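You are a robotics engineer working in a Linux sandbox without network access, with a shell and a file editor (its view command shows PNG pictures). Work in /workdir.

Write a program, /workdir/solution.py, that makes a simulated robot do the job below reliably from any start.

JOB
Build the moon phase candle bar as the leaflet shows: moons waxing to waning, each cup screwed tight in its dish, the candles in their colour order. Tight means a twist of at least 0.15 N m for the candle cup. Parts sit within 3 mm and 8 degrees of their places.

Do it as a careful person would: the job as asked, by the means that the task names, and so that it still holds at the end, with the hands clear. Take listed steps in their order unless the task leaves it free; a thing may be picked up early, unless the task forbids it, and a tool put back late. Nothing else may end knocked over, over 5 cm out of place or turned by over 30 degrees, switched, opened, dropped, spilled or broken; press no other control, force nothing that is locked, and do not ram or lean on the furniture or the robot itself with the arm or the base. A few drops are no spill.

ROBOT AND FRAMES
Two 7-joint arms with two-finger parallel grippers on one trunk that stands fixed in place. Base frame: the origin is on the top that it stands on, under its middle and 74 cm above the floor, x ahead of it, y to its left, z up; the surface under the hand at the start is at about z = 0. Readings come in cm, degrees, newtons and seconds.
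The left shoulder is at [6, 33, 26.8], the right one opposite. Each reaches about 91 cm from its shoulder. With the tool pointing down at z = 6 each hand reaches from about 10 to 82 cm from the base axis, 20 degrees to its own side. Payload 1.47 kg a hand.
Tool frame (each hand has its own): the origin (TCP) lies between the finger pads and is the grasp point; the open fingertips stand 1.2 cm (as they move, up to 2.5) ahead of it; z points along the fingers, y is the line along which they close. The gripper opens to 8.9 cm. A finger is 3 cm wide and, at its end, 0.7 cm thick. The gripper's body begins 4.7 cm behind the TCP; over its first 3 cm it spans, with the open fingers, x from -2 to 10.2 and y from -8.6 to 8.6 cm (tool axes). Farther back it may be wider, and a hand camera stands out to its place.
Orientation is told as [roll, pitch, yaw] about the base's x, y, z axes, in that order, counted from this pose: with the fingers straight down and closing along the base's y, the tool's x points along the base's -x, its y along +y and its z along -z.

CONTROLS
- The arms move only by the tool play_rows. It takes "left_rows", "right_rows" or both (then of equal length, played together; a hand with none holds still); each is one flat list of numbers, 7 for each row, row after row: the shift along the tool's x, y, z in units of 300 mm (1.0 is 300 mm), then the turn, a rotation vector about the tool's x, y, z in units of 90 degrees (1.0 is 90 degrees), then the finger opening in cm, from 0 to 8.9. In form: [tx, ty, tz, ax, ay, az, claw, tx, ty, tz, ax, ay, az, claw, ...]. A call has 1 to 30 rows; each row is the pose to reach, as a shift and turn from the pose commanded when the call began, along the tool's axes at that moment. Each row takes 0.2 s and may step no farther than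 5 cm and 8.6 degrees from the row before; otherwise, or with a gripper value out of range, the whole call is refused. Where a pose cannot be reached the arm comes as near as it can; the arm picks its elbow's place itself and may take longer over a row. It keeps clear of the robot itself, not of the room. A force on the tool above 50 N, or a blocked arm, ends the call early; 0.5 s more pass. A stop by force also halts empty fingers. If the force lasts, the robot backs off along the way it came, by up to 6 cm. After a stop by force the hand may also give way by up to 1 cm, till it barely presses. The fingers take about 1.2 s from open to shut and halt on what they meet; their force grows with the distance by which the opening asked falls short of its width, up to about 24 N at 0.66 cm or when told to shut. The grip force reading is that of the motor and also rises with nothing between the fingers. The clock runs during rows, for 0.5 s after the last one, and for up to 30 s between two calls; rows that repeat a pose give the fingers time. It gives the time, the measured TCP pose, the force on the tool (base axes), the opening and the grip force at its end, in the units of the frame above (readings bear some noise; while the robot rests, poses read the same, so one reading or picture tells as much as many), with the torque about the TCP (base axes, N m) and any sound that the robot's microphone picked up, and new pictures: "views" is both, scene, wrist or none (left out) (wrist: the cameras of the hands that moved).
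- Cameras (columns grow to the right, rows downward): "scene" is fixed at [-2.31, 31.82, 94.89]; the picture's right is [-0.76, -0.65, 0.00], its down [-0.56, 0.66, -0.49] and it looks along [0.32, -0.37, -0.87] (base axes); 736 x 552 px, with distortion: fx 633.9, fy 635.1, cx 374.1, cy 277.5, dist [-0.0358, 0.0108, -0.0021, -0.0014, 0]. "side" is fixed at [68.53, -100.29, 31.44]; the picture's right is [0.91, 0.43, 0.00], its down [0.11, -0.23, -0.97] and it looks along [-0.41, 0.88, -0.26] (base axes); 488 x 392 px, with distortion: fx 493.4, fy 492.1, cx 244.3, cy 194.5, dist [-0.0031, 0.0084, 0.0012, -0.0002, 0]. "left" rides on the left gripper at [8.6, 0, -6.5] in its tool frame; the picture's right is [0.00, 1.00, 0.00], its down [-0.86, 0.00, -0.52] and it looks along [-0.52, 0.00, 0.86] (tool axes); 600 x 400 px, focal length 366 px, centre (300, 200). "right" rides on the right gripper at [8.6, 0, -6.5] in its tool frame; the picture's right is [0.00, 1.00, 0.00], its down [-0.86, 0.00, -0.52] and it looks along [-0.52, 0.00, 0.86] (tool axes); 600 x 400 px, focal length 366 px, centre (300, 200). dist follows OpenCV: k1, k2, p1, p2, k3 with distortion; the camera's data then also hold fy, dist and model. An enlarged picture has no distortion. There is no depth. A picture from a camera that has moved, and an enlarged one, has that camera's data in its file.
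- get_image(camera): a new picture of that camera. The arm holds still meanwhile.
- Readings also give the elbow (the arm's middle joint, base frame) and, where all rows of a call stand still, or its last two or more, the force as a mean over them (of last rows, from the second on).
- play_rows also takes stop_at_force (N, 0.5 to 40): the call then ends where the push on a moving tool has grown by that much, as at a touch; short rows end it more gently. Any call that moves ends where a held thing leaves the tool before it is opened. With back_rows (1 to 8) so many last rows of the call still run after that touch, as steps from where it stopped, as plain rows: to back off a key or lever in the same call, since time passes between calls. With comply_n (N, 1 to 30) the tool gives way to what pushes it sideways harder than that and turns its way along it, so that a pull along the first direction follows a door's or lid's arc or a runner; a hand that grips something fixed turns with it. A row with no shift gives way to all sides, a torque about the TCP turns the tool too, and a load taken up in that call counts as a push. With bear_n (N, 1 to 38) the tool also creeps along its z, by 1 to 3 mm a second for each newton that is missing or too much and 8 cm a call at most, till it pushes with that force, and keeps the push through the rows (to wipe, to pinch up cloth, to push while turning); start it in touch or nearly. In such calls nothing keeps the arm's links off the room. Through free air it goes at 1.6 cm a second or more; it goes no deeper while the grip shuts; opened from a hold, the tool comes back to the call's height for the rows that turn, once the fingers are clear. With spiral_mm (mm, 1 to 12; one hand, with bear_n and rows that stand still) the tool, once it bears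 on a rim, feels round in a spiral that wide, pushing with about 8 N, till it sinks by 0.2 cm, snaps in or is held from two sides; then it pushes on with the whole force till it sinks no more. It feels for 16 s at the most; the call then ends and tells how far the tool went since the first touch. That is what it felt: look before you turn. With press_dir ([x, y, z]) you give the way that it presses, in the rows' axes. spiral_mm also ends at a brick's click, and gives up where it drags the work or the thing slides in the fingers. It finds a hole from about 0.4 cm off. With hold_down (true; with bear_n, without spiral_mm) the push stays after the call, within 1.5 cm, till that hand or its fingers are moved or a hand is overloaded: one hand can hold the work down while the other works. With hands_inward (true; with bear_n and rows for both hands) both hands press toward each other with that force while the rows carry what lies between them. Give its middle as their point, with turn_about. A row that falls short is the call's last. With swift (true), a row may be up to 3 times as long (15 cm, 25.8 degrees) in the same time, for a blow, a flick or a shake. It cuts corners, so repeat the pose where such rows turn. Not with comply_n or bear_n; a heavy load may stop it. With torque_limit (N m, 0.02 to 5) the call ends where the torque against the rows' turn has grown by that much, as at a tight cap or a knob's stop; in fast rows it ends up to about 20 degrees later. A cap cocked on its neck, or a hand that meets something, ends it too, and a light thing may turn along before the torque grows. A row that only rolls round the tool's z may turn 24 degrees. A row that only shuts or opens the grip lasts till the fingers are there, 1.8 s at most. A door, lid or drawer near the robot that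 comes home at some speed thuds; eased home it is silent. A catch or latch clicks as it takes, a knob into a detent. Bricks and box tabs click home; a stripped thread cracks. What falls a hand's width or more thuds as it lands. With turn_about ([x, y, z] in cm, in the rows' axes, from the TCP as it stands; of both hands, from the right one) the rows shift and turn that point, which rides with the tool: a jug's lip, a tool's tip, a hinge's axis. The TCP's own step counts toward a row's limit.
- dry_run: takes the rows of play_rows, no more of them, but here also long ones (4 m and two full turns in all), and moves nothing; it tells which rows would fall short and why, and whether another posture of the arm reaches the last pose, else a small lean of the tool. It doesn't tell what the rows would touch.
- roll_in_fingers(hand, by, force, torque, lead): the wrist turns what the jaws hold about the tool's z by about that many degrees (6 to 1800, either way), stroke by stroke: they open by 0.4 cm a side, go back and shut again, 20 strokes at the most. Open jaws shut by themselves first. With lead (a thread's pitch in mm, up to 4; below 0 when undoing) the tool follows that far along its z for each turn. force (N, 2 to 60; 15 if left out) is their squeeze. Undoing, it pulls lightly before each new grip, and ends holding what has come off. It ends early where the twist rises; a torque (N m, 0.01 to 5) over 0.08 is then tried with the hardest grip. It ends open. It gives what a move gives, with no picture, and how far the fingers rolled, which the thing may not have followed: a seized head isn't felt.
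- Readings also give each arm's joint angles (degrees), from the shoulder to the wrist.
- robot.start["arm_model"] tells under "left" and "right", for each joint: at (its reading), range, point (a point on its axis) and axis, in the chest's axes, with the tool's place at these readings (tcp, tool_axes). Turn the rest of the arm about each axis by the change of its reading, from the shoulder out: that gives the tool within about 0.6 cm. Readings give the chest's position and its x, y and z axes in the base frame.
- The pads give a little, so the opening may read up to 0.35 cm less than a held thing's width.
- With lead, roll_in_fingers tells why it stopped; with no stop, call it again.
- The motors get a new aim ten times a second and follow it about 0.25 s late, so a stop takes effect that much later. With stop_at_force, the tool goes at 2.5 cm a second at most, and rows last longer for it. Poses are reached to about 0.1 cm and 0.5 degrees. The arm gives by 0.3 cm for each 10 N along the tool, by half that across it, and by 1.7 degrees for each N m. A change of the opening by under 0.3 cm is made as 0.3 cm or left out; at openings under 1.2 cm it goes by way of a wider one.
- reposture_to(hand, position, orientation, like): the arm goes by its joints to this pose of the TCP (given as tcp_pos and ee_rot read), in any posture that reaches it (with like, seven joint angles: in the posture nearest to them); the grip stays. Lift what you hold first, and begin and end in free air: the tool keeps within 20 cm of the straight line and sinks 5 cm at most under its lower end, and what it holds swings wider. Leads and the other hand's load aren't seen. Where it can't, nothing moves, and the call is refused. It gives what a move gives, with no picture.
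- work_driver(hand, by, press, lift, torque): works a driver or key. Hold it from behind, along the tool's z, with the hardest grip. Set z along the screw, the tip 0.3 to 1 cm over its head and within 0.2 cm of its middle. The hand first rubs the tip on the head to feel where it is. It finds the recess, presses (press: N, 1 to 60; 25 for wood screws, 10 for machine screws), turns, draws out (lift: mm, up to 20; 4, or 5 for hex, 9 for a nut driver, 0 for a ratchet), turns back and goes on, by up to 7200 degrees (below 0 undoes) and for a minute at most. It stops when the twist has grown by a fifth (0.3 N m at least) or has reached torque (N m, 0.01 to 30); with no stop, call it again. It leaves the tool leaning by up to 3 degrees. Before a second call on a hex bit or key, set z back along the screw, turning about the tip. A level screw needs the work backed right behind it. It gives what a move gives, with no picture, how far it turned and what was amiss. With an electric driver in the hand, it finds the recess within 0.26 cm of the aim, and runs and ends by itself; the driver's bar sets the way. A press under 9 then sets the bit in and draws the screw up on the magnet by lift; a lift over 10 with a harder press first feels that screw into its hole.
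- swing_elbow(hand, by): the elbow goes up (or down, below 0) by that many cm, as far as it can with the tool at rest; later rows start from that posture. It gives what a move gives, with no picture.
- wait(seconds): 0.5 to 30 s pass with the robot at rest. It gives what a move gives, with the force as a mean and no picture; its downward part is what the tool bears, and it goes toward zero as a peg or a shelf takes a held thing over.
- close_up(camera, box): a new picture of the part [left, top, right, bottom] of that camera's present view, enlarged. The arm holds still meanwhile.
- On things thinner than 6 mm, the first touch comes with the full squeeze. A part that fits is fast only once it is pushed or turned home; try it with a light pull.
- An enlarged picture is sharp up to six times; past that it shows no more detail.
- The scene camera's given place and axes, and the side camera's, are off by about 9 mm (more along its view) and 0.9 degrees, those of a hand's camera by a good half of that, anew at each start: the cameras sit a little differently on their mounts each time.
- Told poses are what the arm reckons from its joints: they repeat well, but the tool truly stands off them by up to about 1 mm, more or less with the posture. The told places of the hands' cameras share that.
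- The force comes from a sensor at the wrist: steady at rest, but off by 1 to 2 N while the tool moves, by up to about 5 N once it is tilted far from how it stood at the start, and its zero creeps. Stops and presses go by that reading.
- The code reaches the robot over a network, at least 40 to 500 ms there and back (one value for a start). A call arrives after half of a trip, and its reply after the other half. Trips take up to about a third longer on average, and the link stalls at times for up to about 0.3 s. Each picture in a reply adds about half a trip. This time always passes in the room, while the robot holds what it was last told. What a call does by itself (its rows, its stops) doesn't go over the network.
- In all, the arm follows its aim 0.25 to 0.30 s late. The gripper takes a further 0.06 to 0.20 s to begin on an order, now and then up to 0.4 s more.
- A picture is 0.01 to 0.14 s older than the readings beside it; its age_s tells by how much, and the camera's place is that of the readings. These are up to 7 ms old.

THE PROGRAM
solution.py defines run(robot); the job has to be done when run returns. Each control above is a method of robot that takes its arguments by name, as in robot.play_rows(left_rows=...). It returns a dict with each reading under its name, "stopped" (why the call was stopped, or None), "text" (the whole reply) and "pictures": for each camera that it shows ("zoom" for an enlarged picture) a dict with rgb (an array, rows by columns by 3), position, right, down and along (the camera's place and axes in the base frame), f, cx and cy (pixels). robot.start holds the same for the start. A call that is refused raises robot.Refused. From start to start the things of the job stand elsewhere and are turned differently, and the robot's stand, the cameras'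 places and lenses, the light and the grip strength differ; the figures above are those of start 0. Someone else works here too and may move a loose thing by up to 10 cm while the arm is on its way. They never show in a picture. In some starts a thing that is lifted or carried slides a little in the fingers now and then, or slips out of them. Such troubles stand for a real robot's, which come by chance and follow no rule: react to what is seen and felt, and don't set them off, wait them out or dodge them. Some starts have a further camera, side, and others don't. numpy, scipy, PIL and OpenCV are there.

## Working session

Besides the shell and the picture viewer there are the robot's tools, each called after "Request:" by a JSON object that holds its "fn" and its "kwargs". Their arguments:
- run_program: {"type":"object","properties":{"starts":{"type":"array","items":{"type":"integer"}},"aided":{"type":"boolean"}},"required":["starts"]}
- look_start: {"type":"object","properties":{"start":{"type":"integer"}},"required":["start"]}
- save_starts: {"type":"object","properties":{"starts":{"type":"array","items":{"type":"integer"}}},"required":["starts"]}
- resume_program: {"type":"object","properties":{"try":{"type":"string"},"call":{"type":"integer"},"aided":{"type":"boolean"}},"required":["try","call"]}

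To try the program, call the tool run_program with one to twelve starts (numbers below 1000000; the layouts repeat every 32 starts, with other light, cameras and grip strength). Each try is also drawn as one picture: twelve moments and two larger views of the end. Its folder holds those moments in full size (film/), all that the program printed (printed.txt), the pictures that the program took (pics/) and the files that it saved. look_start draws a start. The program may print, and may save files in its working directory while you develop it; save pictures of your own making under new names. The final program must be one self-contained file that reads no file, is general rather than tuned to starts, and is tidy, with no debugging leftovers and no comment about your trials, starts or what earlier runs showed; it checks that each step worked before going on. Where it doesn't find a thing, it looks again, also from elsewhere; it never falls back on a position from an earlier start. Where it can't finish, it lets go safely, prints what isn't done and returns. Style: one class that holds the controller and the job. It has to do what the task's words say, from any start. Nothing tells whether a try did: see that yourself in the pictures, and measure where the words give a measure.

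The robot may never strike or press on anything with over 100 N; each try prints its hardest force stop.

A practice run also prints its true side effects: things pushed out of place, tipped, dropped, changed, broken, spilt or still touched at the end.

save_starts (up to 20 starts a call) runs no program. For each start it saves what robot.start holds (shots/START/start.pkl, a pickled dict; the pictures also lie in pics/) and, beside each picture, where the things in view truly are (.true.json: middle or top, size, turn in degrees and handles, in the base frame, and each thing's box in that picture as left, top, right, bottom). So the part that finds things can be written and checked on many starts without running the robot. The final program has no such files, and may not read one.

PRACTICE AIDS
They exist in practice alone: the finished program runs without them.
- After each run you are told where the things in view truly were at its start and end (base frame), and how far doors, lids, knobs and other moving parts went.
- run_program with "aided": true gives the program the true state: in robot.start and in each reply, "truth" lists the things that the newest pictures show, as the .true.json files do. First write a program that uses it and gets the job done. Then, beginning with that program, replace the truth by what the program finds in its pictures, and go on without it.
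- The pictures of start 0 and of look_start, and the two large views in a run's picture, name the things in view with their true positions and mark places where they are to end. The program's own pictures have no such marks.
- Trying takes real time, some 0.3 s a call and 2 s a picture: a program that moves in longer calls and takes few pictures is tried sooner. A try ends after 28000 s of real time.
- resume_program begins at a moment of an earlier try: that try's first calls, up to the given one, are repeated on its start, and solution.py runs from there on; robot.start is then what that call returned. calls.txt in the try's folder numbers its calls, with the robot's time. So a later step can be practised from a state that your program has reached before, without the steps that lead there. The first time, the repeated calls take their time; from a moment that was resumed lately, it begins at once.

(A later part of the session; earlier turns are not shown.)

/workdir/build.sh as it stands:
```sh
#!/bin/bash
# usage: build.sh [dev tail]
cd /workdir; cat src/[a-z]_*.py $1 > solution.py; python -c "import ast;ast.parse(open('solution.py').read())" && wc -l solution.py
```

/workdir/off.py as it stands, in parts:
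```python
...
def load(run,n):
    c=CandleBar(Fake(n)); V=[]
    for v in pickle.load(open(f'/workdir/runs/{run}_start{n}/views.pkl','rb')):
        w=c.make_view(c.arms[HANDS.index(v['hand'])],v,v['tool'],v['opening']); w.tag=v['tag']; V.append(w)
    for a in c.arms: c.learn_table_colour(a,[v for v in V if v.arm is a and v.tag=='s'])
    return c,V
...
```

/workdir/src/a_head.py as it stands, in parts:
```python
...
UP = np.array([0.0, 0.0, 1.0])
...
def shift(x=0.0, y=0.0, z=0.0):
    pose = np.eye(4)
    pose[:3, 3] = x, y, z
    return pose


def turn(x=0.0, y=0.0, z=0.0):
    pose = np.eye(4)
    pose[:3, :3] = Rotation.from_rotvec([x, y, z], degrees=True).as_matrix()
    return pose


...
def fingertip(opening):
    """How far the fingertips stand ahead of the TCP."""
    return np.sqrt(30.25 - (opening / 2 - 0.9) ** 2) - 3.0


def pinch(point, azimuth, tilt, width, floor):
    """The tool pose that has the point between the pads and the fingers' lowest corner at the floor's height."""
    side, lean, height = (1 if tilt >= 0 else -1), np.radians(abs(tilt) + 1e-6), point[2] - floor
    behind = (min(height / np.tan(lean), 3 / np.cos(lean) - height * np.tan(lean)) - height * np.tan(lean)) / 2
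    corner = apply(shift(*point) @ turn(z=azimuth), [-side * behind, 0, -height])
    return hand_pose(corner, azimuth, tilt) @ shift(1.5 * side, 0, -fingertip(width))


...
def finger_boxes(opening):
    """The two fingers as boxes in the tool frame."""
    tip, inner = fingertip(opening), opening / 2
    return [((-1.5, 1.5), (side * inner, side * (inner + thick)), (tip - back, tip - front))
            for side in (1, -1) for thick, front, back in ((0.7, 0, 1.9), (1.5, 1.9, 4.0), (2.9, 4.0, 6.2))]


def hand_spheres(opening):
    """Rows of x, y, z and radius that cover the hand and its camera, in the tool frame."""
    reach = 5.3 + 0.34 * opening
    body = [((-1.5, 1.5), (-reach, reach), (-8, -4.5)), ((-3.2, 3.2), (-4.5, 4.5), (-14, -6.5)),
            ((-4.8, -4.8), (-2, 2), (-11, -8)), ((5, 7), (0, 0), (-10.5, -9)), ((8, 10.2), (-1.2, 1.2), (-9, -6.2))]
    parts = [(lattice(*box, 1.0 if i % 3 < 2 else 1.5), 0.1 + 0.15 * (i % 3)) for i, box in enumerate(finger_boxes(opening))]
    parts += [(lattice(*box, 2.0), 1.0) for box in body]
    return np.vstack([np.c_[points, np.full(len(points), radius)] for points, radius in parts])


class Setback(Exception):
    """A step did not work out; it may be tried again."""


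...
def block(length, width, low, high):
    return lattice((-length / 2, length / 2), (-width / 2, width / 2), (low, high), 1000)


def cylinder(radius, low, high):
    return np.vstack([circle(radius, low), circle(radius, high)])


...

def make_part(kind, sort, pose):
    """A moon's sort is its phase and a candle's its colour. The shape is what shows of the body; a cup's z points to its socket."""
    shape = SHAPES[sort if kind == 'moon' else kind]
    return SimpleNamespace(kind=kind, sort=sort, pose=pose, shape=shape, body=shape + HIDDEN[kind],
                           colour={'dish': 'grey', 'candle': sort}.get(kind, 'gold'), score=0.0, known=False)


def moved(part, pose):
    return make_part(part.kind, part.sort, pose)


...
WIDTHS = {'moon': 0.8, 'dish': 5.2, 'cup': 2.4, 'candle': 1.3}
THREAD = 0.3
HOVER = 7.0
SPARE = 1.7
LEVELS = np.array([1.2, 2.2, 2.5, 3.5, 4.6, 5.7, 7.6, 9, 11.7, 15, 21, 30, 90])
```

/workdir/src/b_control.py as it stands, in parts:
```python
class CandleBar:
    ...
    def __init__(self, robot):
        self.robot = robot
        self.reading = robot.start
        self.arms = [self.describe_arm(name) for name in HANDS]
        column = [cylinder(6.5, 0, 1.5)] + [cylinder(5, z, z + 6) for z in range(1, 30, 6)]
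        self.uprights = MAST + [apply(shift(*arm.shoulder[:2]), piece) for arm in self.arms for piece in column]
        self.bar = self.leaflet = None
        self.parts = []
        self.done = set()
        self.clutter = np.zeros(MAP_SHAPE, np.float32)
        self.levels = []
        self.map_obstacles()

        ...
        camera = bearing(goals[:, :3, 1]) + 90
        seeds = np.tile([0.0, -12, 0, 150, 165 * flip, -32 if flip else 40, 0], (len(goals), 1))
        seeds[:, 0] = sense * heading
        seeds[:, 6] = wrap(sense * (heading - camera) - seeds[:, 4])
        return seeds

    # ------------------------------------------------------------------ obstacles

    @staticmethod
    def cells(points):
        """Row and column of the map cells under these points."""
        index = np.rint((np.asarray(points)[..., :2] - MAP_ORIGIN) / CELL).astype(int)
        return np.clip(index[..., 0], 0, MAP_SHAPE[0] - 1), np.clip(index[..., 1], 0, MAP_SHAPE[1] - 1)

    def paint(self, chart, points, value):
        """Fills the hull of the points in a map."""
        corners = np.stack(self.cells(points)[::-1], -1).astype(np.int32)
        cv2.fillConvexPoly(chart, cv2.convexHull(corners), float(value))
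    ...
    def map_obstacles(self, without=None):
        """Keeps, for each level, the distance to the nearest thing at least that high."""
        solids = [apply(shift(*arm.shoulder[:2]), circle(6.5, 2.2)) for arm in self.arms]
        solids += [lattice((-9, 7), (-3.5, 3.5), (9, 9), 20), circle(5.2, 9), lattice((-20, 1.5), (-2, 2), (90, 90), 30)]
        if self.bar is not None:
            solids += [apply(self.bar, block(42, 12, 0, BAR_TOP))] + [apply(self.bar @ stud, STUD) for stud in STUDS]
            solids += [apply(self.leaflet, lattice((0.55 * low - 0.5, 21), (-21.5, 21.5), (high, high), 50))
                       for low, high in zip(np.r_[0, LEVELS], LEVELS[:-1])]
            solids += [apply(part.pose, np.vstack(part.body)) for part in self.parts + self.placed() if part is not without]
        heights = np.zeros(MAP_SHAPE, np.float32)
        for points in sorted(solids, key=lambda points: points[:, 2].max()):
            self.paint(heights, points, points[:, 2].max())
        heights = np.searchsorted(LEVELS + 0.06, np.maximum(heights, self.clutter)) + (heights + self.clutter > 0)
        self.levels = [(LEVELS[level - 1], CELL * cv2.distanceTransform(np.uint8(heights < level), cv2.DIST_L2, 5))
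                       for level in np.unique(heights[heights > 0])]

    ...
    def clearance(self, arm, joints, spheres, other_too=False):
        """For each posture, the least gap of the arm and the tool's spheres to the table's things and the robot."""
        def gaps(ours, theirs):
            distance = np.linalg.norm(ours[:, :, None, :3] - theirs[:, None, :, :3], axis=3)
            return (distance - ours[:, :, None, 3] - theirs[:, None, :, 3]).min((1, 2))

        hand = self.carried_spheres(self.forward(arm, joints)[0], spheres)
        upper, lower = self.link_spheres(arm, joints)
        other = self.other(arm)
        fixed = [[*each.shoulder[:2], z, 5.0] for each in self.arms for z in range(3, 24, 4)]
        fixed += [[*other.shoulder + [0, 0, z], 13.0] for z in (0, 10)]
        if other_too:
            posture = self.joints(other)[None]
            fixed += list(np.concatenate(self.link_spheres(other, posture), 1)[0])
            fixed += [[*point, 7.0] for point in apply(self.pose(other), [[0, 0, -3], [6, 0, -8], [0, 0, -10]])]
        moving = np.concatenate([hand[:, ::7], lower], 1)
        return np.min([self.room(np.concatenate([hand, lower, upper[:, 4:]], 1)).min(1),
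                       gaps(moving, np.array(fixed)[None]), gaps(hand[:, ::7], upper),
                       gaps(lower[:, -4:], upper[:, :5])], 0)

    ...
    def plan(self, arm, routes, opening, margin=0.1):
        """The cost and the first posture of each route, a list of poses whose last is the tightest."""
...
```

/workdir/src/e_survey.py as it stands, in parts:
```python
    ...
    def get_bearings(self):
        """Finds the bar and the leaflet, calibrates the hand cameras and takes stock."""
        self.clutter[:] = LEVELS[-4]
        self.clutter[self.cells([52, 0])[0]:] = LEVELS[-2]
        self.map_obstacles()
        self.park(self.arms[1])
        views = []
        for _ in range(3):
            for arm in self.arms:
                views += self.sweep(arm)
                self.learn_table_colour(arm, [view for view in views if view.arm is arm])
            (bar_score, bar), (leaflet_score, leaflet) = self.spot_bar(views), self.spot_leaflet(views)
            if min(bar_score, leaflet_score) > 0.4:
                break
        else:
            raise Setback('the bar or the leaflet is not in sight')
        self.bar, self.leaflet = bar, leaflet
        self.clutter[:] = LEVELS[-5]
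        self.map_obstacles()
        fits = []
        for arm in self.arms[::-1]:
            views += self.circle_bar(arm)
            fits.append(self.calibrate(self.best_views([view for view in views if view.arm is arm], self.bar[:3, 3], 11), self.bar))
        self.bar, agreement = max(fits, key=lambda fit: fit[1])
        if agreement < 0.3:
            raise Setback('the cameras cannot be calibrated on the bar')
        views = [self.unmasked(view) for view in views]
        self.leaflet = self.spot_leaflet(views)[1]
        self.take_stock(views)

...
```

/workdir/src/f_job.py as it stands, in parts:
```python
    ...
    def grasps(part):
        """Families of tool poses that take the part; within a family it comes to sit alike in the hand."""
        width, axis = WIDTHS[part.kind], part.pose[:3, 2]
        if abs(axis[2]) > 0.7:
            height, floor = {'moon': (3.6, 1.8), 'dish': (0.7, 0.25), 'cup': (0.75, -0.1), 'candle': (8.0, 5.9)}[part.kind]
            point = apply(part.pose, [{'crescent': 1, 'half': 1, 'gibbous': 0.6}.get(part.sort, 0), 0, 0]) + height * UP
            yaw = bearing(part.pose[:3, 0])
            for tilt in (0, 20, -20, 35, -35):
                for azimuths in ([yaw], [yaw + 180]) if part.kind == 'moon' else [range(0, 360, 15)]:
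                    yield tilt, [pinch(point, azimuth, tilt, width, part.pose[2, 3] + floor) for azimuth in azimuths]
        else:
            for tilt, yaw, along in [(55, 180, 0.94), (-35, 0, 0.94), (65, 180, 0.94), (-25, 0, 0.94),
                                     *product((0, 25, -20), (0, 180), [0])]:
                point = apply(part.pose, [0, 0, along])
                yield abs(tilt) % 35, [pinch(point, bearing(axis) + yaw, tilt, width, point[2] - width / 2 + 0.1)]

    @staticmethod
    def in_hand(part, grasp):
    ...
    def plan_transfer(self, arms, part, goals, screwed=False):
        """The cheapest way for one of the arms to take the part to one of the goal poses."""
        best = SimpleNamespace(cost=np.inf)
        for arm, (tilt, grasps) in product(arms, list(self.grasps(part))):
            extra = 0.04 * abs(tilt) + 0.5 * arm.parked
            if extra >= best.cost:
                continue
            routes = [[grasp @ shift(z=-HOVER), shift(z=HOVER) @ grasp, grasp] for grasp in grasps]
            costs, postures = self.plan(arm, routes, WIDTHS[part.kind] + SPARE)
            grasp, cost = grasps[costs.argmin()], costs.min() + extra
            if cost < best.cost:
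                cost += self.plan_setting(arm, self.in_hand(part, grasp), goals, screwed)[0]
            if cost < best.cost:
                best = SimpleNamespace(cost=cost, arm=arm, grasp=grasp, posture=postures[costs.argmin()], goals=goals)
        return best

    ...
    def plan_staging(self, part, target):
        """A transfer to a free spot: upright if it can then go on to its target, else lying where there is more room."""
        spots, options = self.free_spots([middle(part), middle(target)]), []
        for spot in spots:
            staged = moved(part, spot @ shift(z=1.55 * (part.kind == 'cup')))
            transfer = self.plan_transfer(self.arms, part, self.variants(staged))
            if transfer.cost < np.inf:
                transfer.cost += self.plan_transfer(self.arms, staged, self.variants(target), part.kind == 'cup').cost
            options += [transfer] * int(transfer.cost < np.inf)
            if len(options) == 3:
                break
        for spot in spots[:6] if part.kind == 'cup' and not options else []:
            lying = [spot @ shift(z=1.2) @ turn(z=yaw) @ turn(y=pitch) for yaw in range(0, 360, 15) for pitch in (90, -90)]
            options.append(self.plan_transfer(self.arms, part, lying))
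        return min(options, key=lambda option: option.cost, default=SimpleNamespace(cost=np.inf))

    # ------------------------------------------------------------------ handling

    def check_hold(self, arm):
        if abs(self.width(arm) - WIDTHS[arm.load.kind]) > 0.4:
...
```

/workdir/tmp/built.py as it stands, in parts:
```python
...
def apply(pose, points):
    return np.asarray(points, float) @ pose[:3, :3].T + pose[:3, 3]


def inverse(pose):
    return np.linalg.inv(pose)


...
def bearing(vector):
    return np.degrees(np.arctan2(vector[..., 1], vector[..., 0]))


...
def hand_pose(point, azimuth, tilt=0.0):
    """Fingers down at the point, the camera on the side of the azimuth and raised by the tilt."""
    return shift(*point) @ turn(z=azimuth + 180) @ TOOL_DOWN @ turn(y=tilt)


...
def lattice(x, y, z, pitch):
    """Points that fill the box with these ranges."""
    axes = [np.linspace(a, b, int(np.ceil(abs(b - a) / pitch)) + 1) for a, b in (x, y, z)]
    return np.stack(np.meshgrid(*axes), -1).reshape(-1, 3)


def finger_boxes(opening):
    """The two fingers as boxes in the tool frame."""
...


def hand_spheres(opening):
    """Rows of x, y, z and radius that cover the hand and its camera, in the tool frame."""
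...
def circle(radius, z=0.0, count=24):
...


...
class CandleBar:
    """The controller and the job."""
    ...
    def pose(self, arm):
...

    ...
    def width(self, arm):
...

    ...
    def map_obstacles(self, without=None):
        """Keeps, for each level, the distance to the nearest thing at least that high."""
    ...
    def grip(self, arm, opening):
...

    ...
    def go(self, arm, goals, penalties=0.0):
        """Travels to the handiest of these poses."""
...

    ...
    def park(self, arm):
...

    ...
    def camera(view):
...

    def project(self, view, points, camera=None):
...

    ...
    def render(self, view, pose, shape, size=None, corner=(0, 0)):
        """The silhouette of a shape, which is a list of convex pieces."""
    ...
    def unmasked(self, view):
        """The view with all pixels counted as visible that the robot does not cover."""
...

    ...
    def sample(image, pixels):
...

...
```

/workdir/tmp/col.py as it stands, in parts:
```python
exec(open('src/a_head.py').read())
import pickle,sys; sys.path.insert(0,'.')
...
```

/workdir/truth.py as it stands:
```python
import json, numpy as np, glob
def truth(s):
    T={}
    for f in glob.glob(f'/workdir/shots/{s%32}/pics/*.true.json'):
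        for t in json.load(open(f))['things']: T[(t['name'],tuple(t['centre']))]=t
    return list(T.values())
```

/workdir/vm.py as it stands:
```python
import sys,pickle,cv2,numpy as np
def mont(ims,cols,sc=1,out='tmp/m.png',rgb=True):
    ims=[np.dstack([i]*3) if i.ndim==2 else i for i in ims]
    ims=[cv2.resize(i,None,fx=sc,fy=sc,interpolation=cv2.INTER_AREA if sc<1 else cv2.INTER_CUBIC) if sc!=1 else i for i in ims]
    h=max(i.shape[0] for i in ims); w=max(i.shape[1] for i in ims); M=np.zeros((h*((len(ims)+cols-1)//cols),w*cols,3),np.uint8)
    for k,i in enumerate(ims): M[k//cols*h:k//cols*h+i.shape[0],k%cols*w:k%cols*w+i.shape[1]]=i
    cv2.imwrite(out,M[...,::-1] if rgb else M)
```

View /workdir/tmp/m.png

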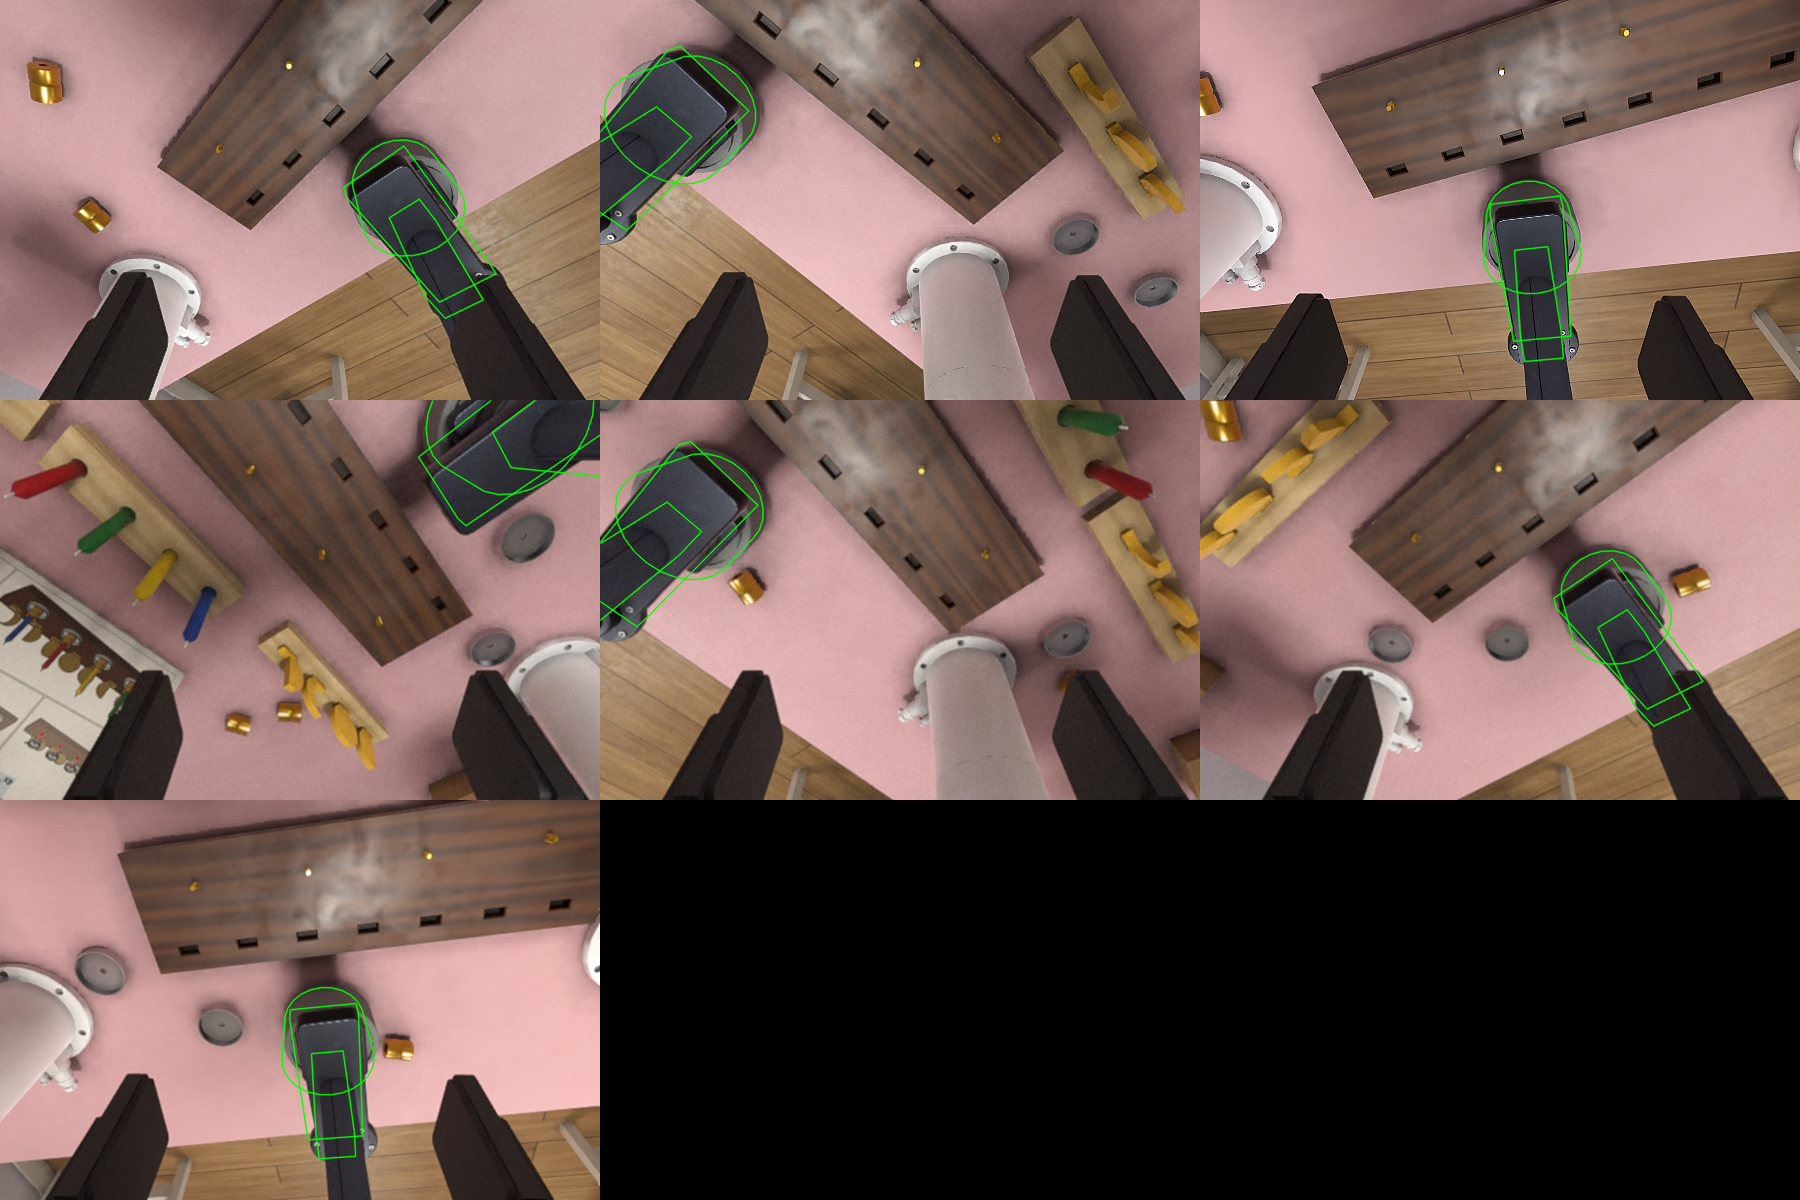

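```bash
cd /workdir; cat > tmp/b.py <<'E'
exec(open('/workdir/off.py').read())
cal=pickle.load(open('tmp/cal.pkl','rb'))
W=[]
for n in (0,1,2,3,4,11,13,16):
    c,V=load('015',n)
    for a in c.arms:
        if (n,a.name) in cal: a.mount,c.bar=cal[n,a.name]
    V=[c.unmasked(v) for v in V if (n,v.arm.name) in cal]
    for v in V:
        u=c.project(v,[3,0,8]); fing=c.render(v,v.tool,[lattice(*box,1000) for box in finger_boxes(v.opening)])
        if 50<u[0]<550 and 40<u[1]<340 and apply(inverse(c.camera(v)),[4,0,8])[2]>3 and not cv2.dilate(fing,np.ones((41,41)))[int(u[1]),int(u[0])]: W.append((c,v))
print(len(W))
ims=[]
# dark-blue silhouettes rectified onto several heights
for z in (6,7,8,9,10):
    xs,ys=np.meshgrid(np.arange(9,-12,-.05),np.arange(7,-7,-.05),indexing='ij'); P=np.dstack([xs,ys,xs*0+z]); acc=0;cnt=0
    for c,v in W:
        u=c.project(v,P); fing=1-np.float32(c.render(v,v.tool,[lattice(*box,1000) for box in finger_boxes(v.opening)])); w=c.sample(fing,u)[...,None]
        acc=acc+w*c.sample(v.rgb.astype(np.float32),u); cnt=cnt+w
    im=np.uint8(np.clip(acc/np.maximum(cnt,1)*1.6,0,255))
    for x in range(-10,9,2): im[int((9-x)*20),:10]=(0,255,0) if x else (255,0,0)
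    for y in range(-6,7,2): im[:10,int((7-y)*20)]=(0,255,0)
    ims.append(im)
mont(ims,5,1.2)
E
python tmp/b.py
```

```text
13
```

View /workdir/tmp/m.png

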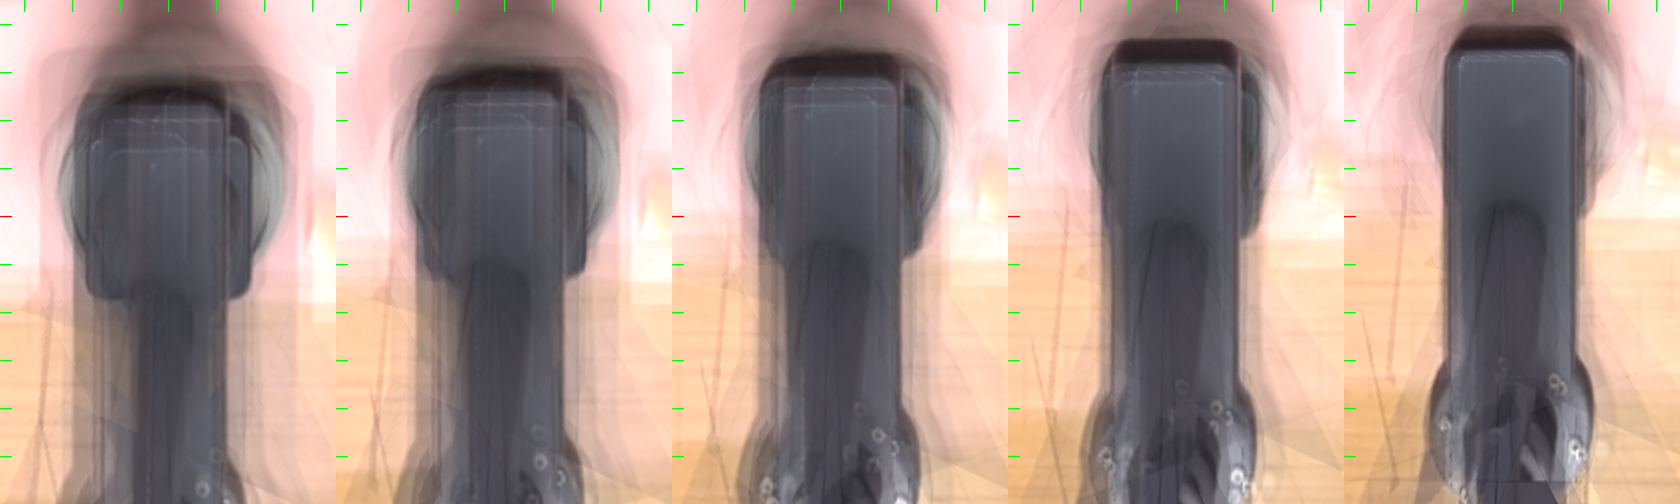

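```bash
cd /workdir; sed -i 's/for z in (6,7,8,9,10):/for z in (9.5,10,10.5,11,11.5):/' tmp/b.py; python tmp/b.py; cp tmp/m.png tmp/m1.png; python - <<'E'
import cv2,glob,numpy as np
ims=[]
for f in sorted(glob.glob('/workdir/shots/*/pics/000_side.png'))[:8]:
    im=cv2.imread(f); ims.append(cv2.resize(im,None,fx=.8,fy=.8))
a=cv2.imread('/workdir/tmp/m1.png'); row=np.hstack(ims[:4]); out=np.zeros((a.shape[0]+row.shape[0],max(a.shape[1],row.shape[1]),3),np.uint8); out[:a.shape[0],:a.shape[1]]=a; out[a.shape[0]:,:row.shape[1]]=row
cv2.imwrite('/workdir/tmp/m.png',out)
E
```

```text
13
```

View /workdir/tmp/m.png

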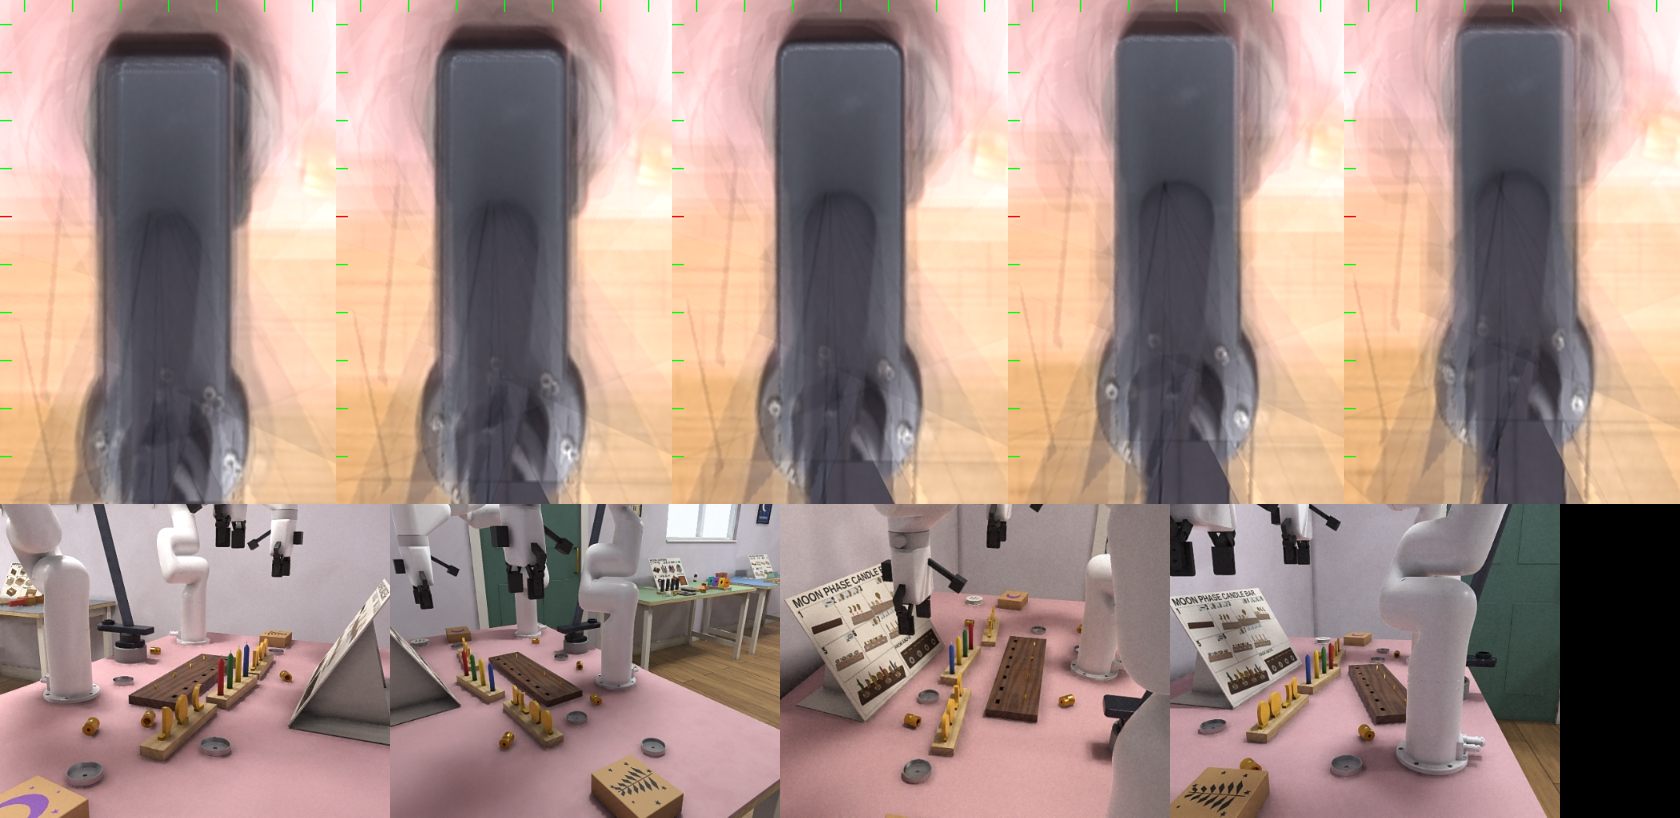

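```bash
cd /workdir; cat > dev/t4.py <<'E'


import pickle
def run(robot):
    c = CandleBar(robot); out = []
    c.clutter[:] = 12; c.map_obstacles()
    arm = c.arms[1]; c.park(c.arms[0])
    s = robot.start['pictures']['side']; cam = np.array(s['position'], float)
    p = np.array([38, -48, 24.]); az = bearing(cam - p)
    for a, ops in ((180, (8.9, 6.9, 4.1, 2.5, 1.4, 0.8)), (90, (2.5,))):
        c.go(arm, [hand_pose(p, az + a)])
        for o in ops:
            c.grip(arm, o)
            d = p + [0, 0, 7] - cam; u = s['f'] * np.array([d @ s['right'], d @ s['down']]) / (d @ s['along']) + [s['cx'], s['cy']]
            z = robot.close_up(camera='side', box=[int(u[0] - 110), max(0, int(u[1] - 100)), int(u[0] + 110), int(u[1] + 100)])['pictures']['zoom']
            out.append(dict(z, tool=c.pose(arm), opening=c.width(arm)))
    pickle.dump(out, open('views.pkl', 'wb'))
E
./build.sh dev/t4.py
```

```text
1186 solution.py
```

Request:
{"fn": "run_program", "kwargs": {"starts": [0]}}

```text
start 0: the program ran to its end; ended at 22 s after 17 calls; force stops 0; side effects: none; picture: runs/020_start0/film.png
truly, at the start (base frame, cm): candle bar middle [26.5, -11.5, 1.7], turned -88.0 degrees; crescent moon middle [39.4, 4.6, 4.1], turned -85.0 degrees; half moon middle [38.5, -46.5, 4.1], turned 90.0 degrees; gibbous moon middle [38.5, 15.8, 4.1], turned -85.0 degrees; full moon middle [38.9, 10.7, 4.1], turned -85.0 degrees; gibbous moon middle [38.5, -40.6, 4.1], turned -90.0 degrees; half moon middle [39.8, 0.1, 4.1], turned 95.0 degrees; crescent moon middle [38.5, -33.6, 4.1], turned -90.0 degrees; drip dish middle [38.8, 28.7, 0.6], turned -113.0 degrees; drip dish middle [11.7, -20.6, 0.6], turned -16.0 degrees; drip dish middle [46.4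, -43.7, 0.6], turned 52.0 degrees; drip dish middle [32.5, -60.0, 0.6], turned 168.0 degrees; chime candle middle [39.8, -18.8, 5.6], turned -92.0 degrees; chime candle middle [40.0, -13.6, 5.6], turned -92.0 degrees; chime candle middle [39.5, -24.0, 5.6], turned -92.0 degrees; chime candle middle [40.2, -8.4, 5.6], turned -92.0 degrees
truly, at the end (base frame, cm): candle bar middle [26.5, -11.5, 1.7], turned -88.0 degrees; crescent moon middle [39.4, 4.6, 4.1], turned -85.0 degrees; half moon middle [38.5, -46.5, 4.1], turned 90.0 degrees; gibbous moon middle [38.5, 15.8, 4.1], turned -85.0 degrees; full moon middle [38.9, 10.7, 4.1], turned -85.0 degrees; gibbous moon middle [38.5, -40.6, 4.1], turned -90.0 degrees; half moon middle [39.8, 0.1, 4.1], turned 95.0 degrees; crescent moon middle [38.5, -33.6, 4.1], turned -90.0 degrees; drip dish middle [38.8, 28.7, 0.6], turned -113.0 degrees; drip dish middle [11.7, -20.6, 0.6], turned -16.0 degrees; drip dish middle [46.4, -43.7, 0.6], turned 52.0 degrees; drip dish middle [32.5, -60.0, 0.6], turned 168.0 degrees; chime candle middle [39.8, -18.8, 5.6], turned -92.0 degrees; chime candle middle [40.0, -13.6, 5.6], turned -92.0 degrees; chime candle middle [39.5, -24.0, 5.6], turned -92.0 degrees; chime candle middle [40.2, -8.4, 5.6], turned -92.0 degrees
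```

```bash
cd /workdir; cat > tmp/b.py <<'E'
exec(open('/workdir/off.py').read())
Z=pickle.load(open('runs/020_start0/views.pkl','rb')); ims=[]
for k,z in enumerate(Z):
    # rectify onto the tool's y-z (or x-z) plane
    a,b=np.meshgrid(np.arange(-10,12,.05) if k==6 else np.arange(-10,10,.05),np.arange(-18,4,.05))
    P=apply(z['tool'],np.dstack([a,0*a,b]) if k==6 else np.dstack([0*a,a,b]))-z['position']
    u=np.dstack([P@z['right'],P@z['down']])/(P@z['along'])[...,None]*z['f']+[z['cx'],z['cy']]
    im=np.uint8(np.clip(CandleBar.sample(z['rgb'],u)*1.3,0,255))
    S=hand_spheres(z['opening']); m=np.zeros(im.shape[:2],np.uint8)
    for s in S: cv2.circle(m,(int((s[0 if k==6 else 1]+10)*20),int((s[2]+18)*20)),int(s[3]*20),1,-1)
    m=cv2.morphologyEx(m,cv2.MORPH_CLOSE,np.ones((19,19)))
    cv2.drawContours(im,cv2.findContours(m,cv2.RETR_EXTERNAL,cv2.CHAIN_APPROX_NONE)[0],-1,(0,255,0),1)
    for t in range(-10,12,1): im[:6+6*(t%5==0),min((t+10)*20,im.shape[1]-1)]=(255,0,0)
    for t in range(-18,4,1): im[(t+18)*20,:6+6*(t%5==0)]=(255,0,0)
    ims.append(im); print(z['opening'])
mont(ims,4)
E
python tmp/b.py
```

```text
8.87
6.89
4.08
2.48
1.39
0.8
2.48
```

View /workdir/tmp/m.png

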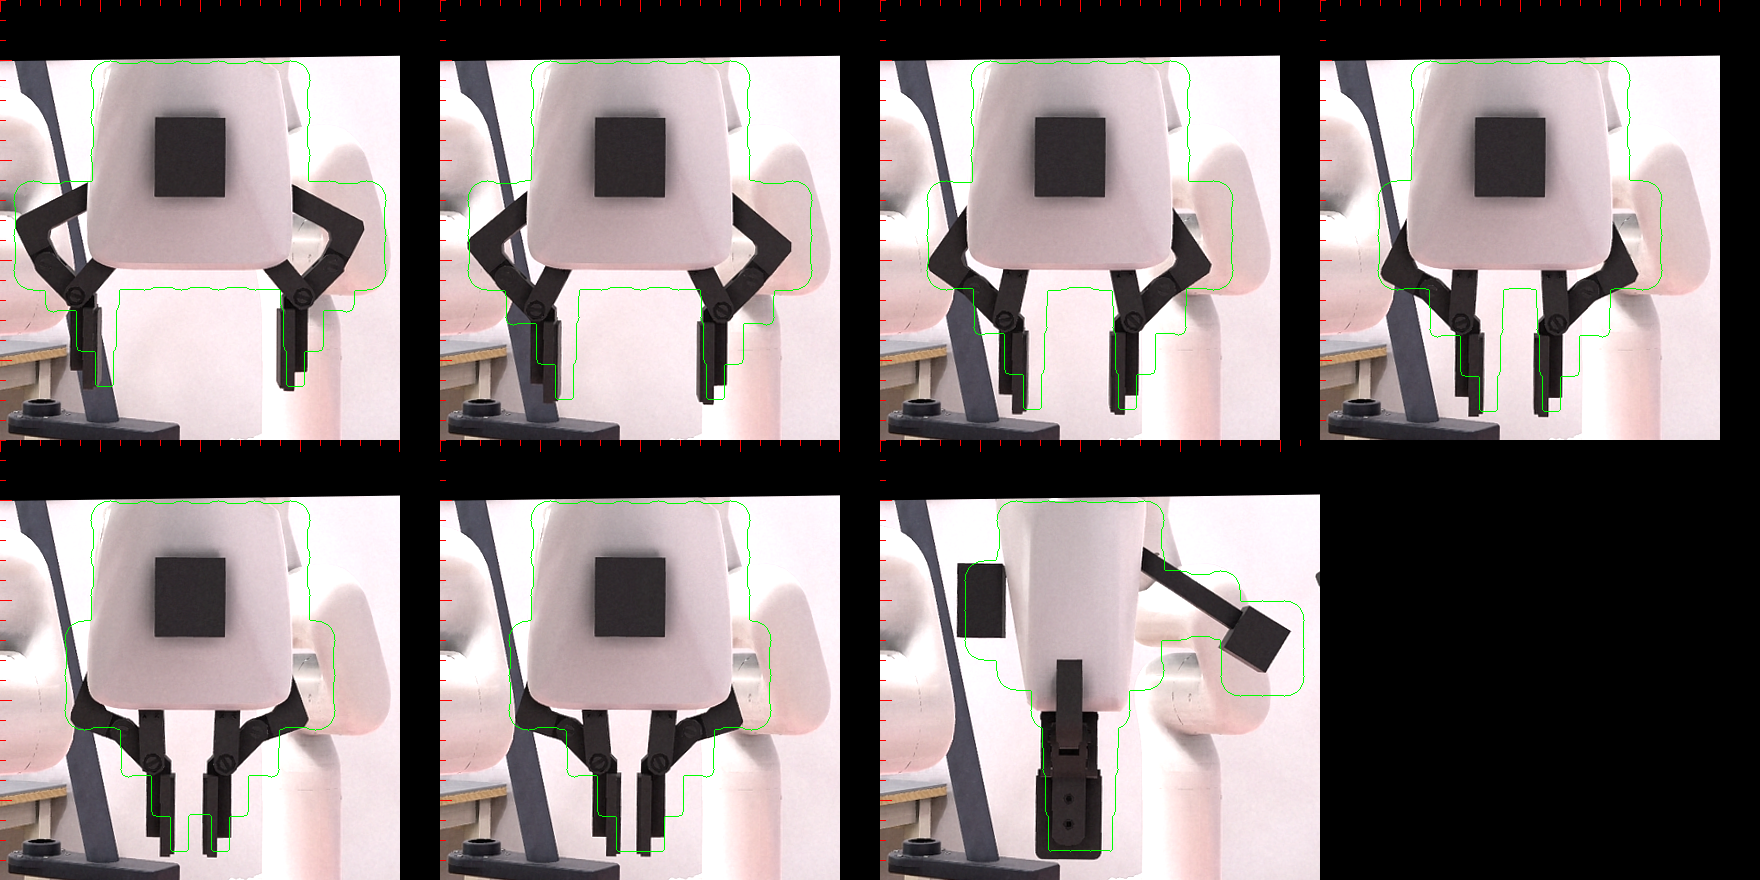

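```bash
cd /workdir; python - <<'E'
s=open('src/a_head.py').read()
s=s.replace("((0.7, 0, 1.9), (1.5, 1.9, 4.0), (2.9, 4.0, 6.2))","((0.7, 0, 1.0), (1.35, 1.0, 4.1), (1.9, 4.1, 5.1))")
i=s.index("    reach = 5.3"); j=s.index("class Setback")
s=s[:i]+'''    tip = fingertip(opening)
    parts = [(lattice(*box, 1.4 if i % 3 == 1 else 1.0), 0.2 if i % 3 else 0.1) for i, box in enumerate(finger_boxes(opening))]
    for x, side in product((-0.5, 0.5), (1, -1)):
        knuckle = [x, side * (5.3 + 0.37 * opening), tip - 6.6 - 0.18 * opening]
        parts += [(np.linspace([x, side * (opening / 2 + 1.8), tip - 5.3], knuckle, 6), 0.25),
                  (np.linspace(knuckle, [x, side * 5, -6.5 - 0.3 * opening], 4), 0.3)]
    parts += [(lattice((-x, x), (-y, y), (z, z), 2.1), 1.0) for x, y, z in
              ((1.6, 4.2, -5.6), (1.9, 4.2, -7.6), (2.1, 4.0, -9.8), (2.4, 3.8, -12), (2.7, 3.5, -14.5))]
    parts += [(lattice((-4.4, -4.4), (-0.9, 0.9), (-11.4, -9.5), 2), 1.4),
              (np.linspace([4.5, 0, -12.3], [7.5, 0, -10], 3), 0.9), ([[9.35, 0, -8.55]], 2.2)]
    return np.vstack([np.c_[points, np.full(len(points), radius)] for points, radius in parts])


'''+s[j:]
i=s.index("MAST = "); j=s.index("def make_part")
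s=s[:i]+'''MAST_FOOT = [cylinder(4.7, 0, 4.5), block(7, 7, 4.5, 7.5), lattice((-10, 7.3), (-2.7, 2.7), (8.5, 10.6), 1000),
             cylinder(3.6, 8.5, 13) - [7.5, 0, 0]]
MAST = [np.vstack([circle(1.7, z) - [0.2 * z - 1.7, 0, 0] for z in (low, low + 8)]) for low in range(10, 58, 8)]


'''+s[j:]
s=s.replace("SPARE = 1.7","SPARE = 1.1").replace("7.6, 9, 11.7","7.6, 10.6, 11.7")
open('src/a_head.py','w').write(s)
s=open('src/b_control.py').read()
s=s.replace("self.uprights = MAST + [","self.uprights = MAST_FOOT + MAST + [")
s=s.replace("solids += [lattice((-9, 7), (-3.5, 3.5), (9, 9), 20), circle(5.2, 9), lattice((-20, 1.5), (-2, 2), (90, 90), 30)]","solids += MAST_FOOT + [lattice((-20, 1.5), (-2, 2), (90, 90), 30)]")
s=s.replace("hand[:, ::7]","hand")
open('src/b_control.py','w').write(s)
s=open('src/e_survey.py').read()
s=s.replace("LEVELS[-4]","15").replace("LEVELS[-2]","30").replace("LEVELS[-5]","11.7")
open('src/e_survey.py','w').write(s)
s=open('src/f_job.py').read()
i=s.index("            height, floor = {"); j=s.index("    @staticmethod\n    def in_hand")
s=s[:i]+'''            point = apply(part.pose, [{'crescent': 1, 'half': 1, 'gibbous': 0.6}.get(part.sort, 0), 0, 0])
            yaw = bearing(part.pose[:3, 0])
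            families = [[yaw], [yaw + 180]] if part.kind == 'moon' else [range(0, 360, 15)]
            for (rank, (height, floor)), tilt, azimuths in product(enumerate(HOLDS[part.kind]), (0, 20, -20, 38, -38), families):
                yield 2 * rank + 0.05 * abs(tilt), [pinch(point + height * UP, azimuth, tilt, width, point[2] + floor) for azimuth in azimuths]
        else:
            for tilt, yaw, along in [(55, 180, 0.94), (-35, 0, 0.94), (45, 180, 1.05), (-45, 0, 1.05), (-25, 0, 0.94),
                                     *product((0, 25, -25), (0, 180), [0])]:
                point = apply(part.pose, [0, 0, along])
                yield 0.5 * (abs(tilt) == 25), [pinch(point, bearing(axis) + yaw, tilt, width, point[2] - width / 2 + 0.1)]

'''+s[j:]
s=s.replace("for arm, (tilt, grasps) in product(arms, list(self.grasps(part))):\n            extra = 0.04 * abs(tilt) + 0.5 * arm.parked","for (penalty, grasps), arm in product(self.grasps(part), arms):\n            extra = penalty + 0.5 * arm.parked")
i=s.index("        for spot in spots[:6] if"); j=s.index("        return min(options")
s=s[:i]+'''        for spot in spots[:6] if part.kind == 'cup' and not options else []:
            lying = [spot @ shift(z=1.2) @ turn(z=yaw) @ turn(y=90) for yaw in range(0, 360, 30)]
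            routes = [[next(self.grasps(moved(part, pose)))[1][0]] for pose in lying]
            costs = np.min([self.plan(arm, routes, WIDTHS['cup'] + SPARE)[0] for arm in self.arms], 0)
            goals = [pose @ turn(z=roll) for pose, cost in zip(lying, costs) if cost < costs.min() + 1 for roll in (0, 180)]
            options.append(self.plan_transfer(self.arms, part, goals))
            options[-1].cost += costs.min()
'''+s[j:]
open('src/f_job.py','w').write(s)
s=open('src/a_head.py').read()
s=s.replace("THREAD = 0.3","HOLDS = {'moon': [(3.6, 1.8), (4.4, 3.7)], 'dish': [(0.7, 0.25)], 'cup': [(0.75, -0.1)], 'candle': [(8.0, 5.9)]}\nTHREAD = 0.3")
open('src/a_head.py','w').write(s)
E
python tmp/a2.py 0 3 & python tmp/a2.py 2 13; wait
```

```text
0 24s mo0:r0/0.6 mo1:r0/2.2 mo2:r0/1.8 mo3:l0/0.4 mo4:r0/1.4 mo5:r0/0.4 mo6:r0/0.5 di0:l0/0.0 di1:r0/1.9 di2:r-20/1.2 di3:r-20/1.6 cu0:r55/3.6>(26,20)r0/0.1 cu1:r-25/1.7>(58,22)l0/0.1 cu2:r-25/5.3>(50,-48)r0/0.1 cu3:r45/5.8>(26,-52)r0/2.2 ca0:l0/0.0 ca1:l0/0.0 ca2:l0/0.0 ca3:l0/0.8
3 40s mo0:r-20/2.2 mo1:r-20/2.2 mo2:r-20/1.2 mo3:r0/2.5 mo4:l0/4.7 mo5:r0/1.0 mo6:r20/2.0 di0:r0/1.9 di1:r0/2.1 di2:l-20/1.5 di3:l0/5.0 cu0:r-35/5.5>(40,-48)r0/2.0 cu1:r-25/2.2>(40,32L)l-35/0.9>(48,28)l0/0.1 cu2:l-35/0.5>(52,18)l0/0.1 cu3:r25/2.4>(42,30L)l-35/0.9>(42,20)r0/0.0 ca0:r0/0.6 ca1:r0/0.0 ca2:r0/0.0 ca3:l0/0.0
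2 32s mo0:r0/1.6 mo1:r-20/1.8 mo2:r-20/2.0 mo3:r0/1.8 mo4:l-20/5.0 mo5:l0/4.6 mo6:l0/1.8 di0:r-20/1.0 di1:r0/1.9 di2:r0/0.0 di3:l-20/1.0 cu0:l55/3.4>(40,-40)r0/2.2 cu1:r-25/1.9>(44,-34)r0/0.1 cu2:l-25/2.4>(28,14)l0/0.1 cu3:r-35/0.6>(28,24)r0/0.1 ca0:l0/0.7 ca1:r0/0.0 ca2:r0/0.0 ca3:l0/0.0
13 48s mo0:l0/2.1 mo1:r0/0.2 mo2:l0/1.2 mo3:l0/0.4 mo4:r-20/2.6 mo5:r-20/1.6 mo6:r0/0.5 di0:l0/0.0 di1:r-20/2.2 di2:r0/2.2 di3:r-20/1.2 cu0:r0/0.0>(24,8L)r-35/0.8>(18,8)l0/0.1 cu1:FAIL cu2:r-25/3.3>(24,4L)l-25/4.2>(24,8)r0/2.2 cu3:FAIL ca0:r0/0.0 ca1:r-20/1.0 ca2:r-20/1.0 ca3:r0/0.9
```

```bash
cd /workdir; ./build.sh dev/log.py
```

```text
1244 solution.py
```

Request:
{"fn": "run_program", "kwargs": {"starts": [0], "aided": true}}

```text
start 0: the program ran to its end; ended at 178 s after 111 calls; force stops 0; side effects: mb moon0 is still touched; picture: runs/021_start0/film.png
truly, at the start (base frame, cm): candle bar middle [26.5, -11.5, 1.7], turned -88.0 degrees; crescent moon middle [39.4, 4.6, 4.1], turned -85.0 degrees; half moon middle [38.5, -46.5, 4.1], turned 90.0 degrees; gibbous moon middle [38.5, 15.8, 4.1], turned -85.0 degrees; full moon middle [38.9, 10.7, 4.1], turned -85.0 degrees; gibbous moon middle [38.5, -40.6, 4.1], turned -90.0 degrees; half moon middle [39.8, 0.1, 4.1], turned 95.0 degrees; crescent moon middle [38.5, -33.6, 4.1], turned -90.0 degrees; drip dish middle [38.8, 28.7, 0.6], turned -113.0 degrees; drip dish middle [11.7, -20.6, 0.6], turned -16.0 degrees; drip dish middle [46.4, -43.7, 0.6], turned 52.0 degrees; drip dish middle [32.5, -60.0, 0.6], turned 168.0 degrees; chime candle middle [39.8, -18.8, 5.6], turned -92.0 degrees; chime candle middle [40.0, -13.6, 5.6], turned -92.0 degrees; chime candle middle [39.5,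 -24.0, 5.6], turned -92.0 degrees; chime candle middle [40.2, -8.4, 5.6], turned -92.0 degrees
truly, at the end (base frame, cm): candle bar middle [26.5, -11.5, 1.7], turned -88.0 degrees; crescent moon middle [29.6, 5.3, 5.7], turned -89.0 degrees; half moon middle [38.5, -46.5, 4.1], turned 90.0 degrees; gibbous moon middle [38.5, 15.8, 4.1], turned -85.0 degrees; full moon middle [38.9, 10.7, 4.1], turned -85.0 degrees; gibbous moon middle [38.5, -40.6, 4.1], turned -90.0 degrees; half moon middle [39.8, 0.1, 4.1], turned 95.0 degrees; crescent moon middle [38.5, -33.6, 4.1], turned -90.0 degrees; drip dish middle [38.8, 28.7, 0.6], turned -113.0 degrees; drip dish middle [11.7, -20.6, 0.6], turned -16.0 degrees; drip dish middle [46.4, -43.7, 0.6], turned 52.0 degrees; drip dish middle [32.5, -60.0, 0.6], turned 168.0 degrees; chime candle middle [39.8, -18.8, 5.6], turned -92.0 degrees; chime candle middle [40.0, -13.6, 5.6], turned -92.0 degrees; chime candle middle [39.5, -24.0, 5.6], turned -92.0 degrees; chime candle middle [40.2, -8.4, 5.6], turned -92.0 degrees
moon 1: the moon does not go into its place
Traceback (most recent call last):
  File "solution.py", line 1171, in build
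    self.place(key)
    ~~~~~~~~~~^^^^^
  File "solution.py", line 1235, in place
    try: return super().place(key)
                ~~~~~~~~~~~~~^^^^^
  File "solution.py", line 1147, in place
    return self.fit(transfer.arm, key)
           ~~~~~~~~^^^^^^^^^^^^^^^^^^^
  File "solution.py", line 1111, in fit
    self.insert(arm, seat, DEPTHS[kind])
    ~~~~~~~~~~~^^^^^^^^^^^^^^^^^^^^^^^^^
  File "solution.py", line 1070, in insert
    raise Setback(f'the {arm.load.kind} does not go into its place')
<run_path>.Setback: the moon does not go into its place

During handling of the above exception, another exception occurred:

Traceback (most recent call last):
  File "solution.py", line 1240, in run
    try: c.build()
         ~~~~~~~^^
  File "solution.py", line 1175, in build
    self.recover()
    ~~~~~~~~~~~~^^
  File "solution.py", line 1158, in recover
    raise Setback('holding')
<run_path>.Setback: holding

done 0 calls 111 t 177.9 real 441 cpu 16
```

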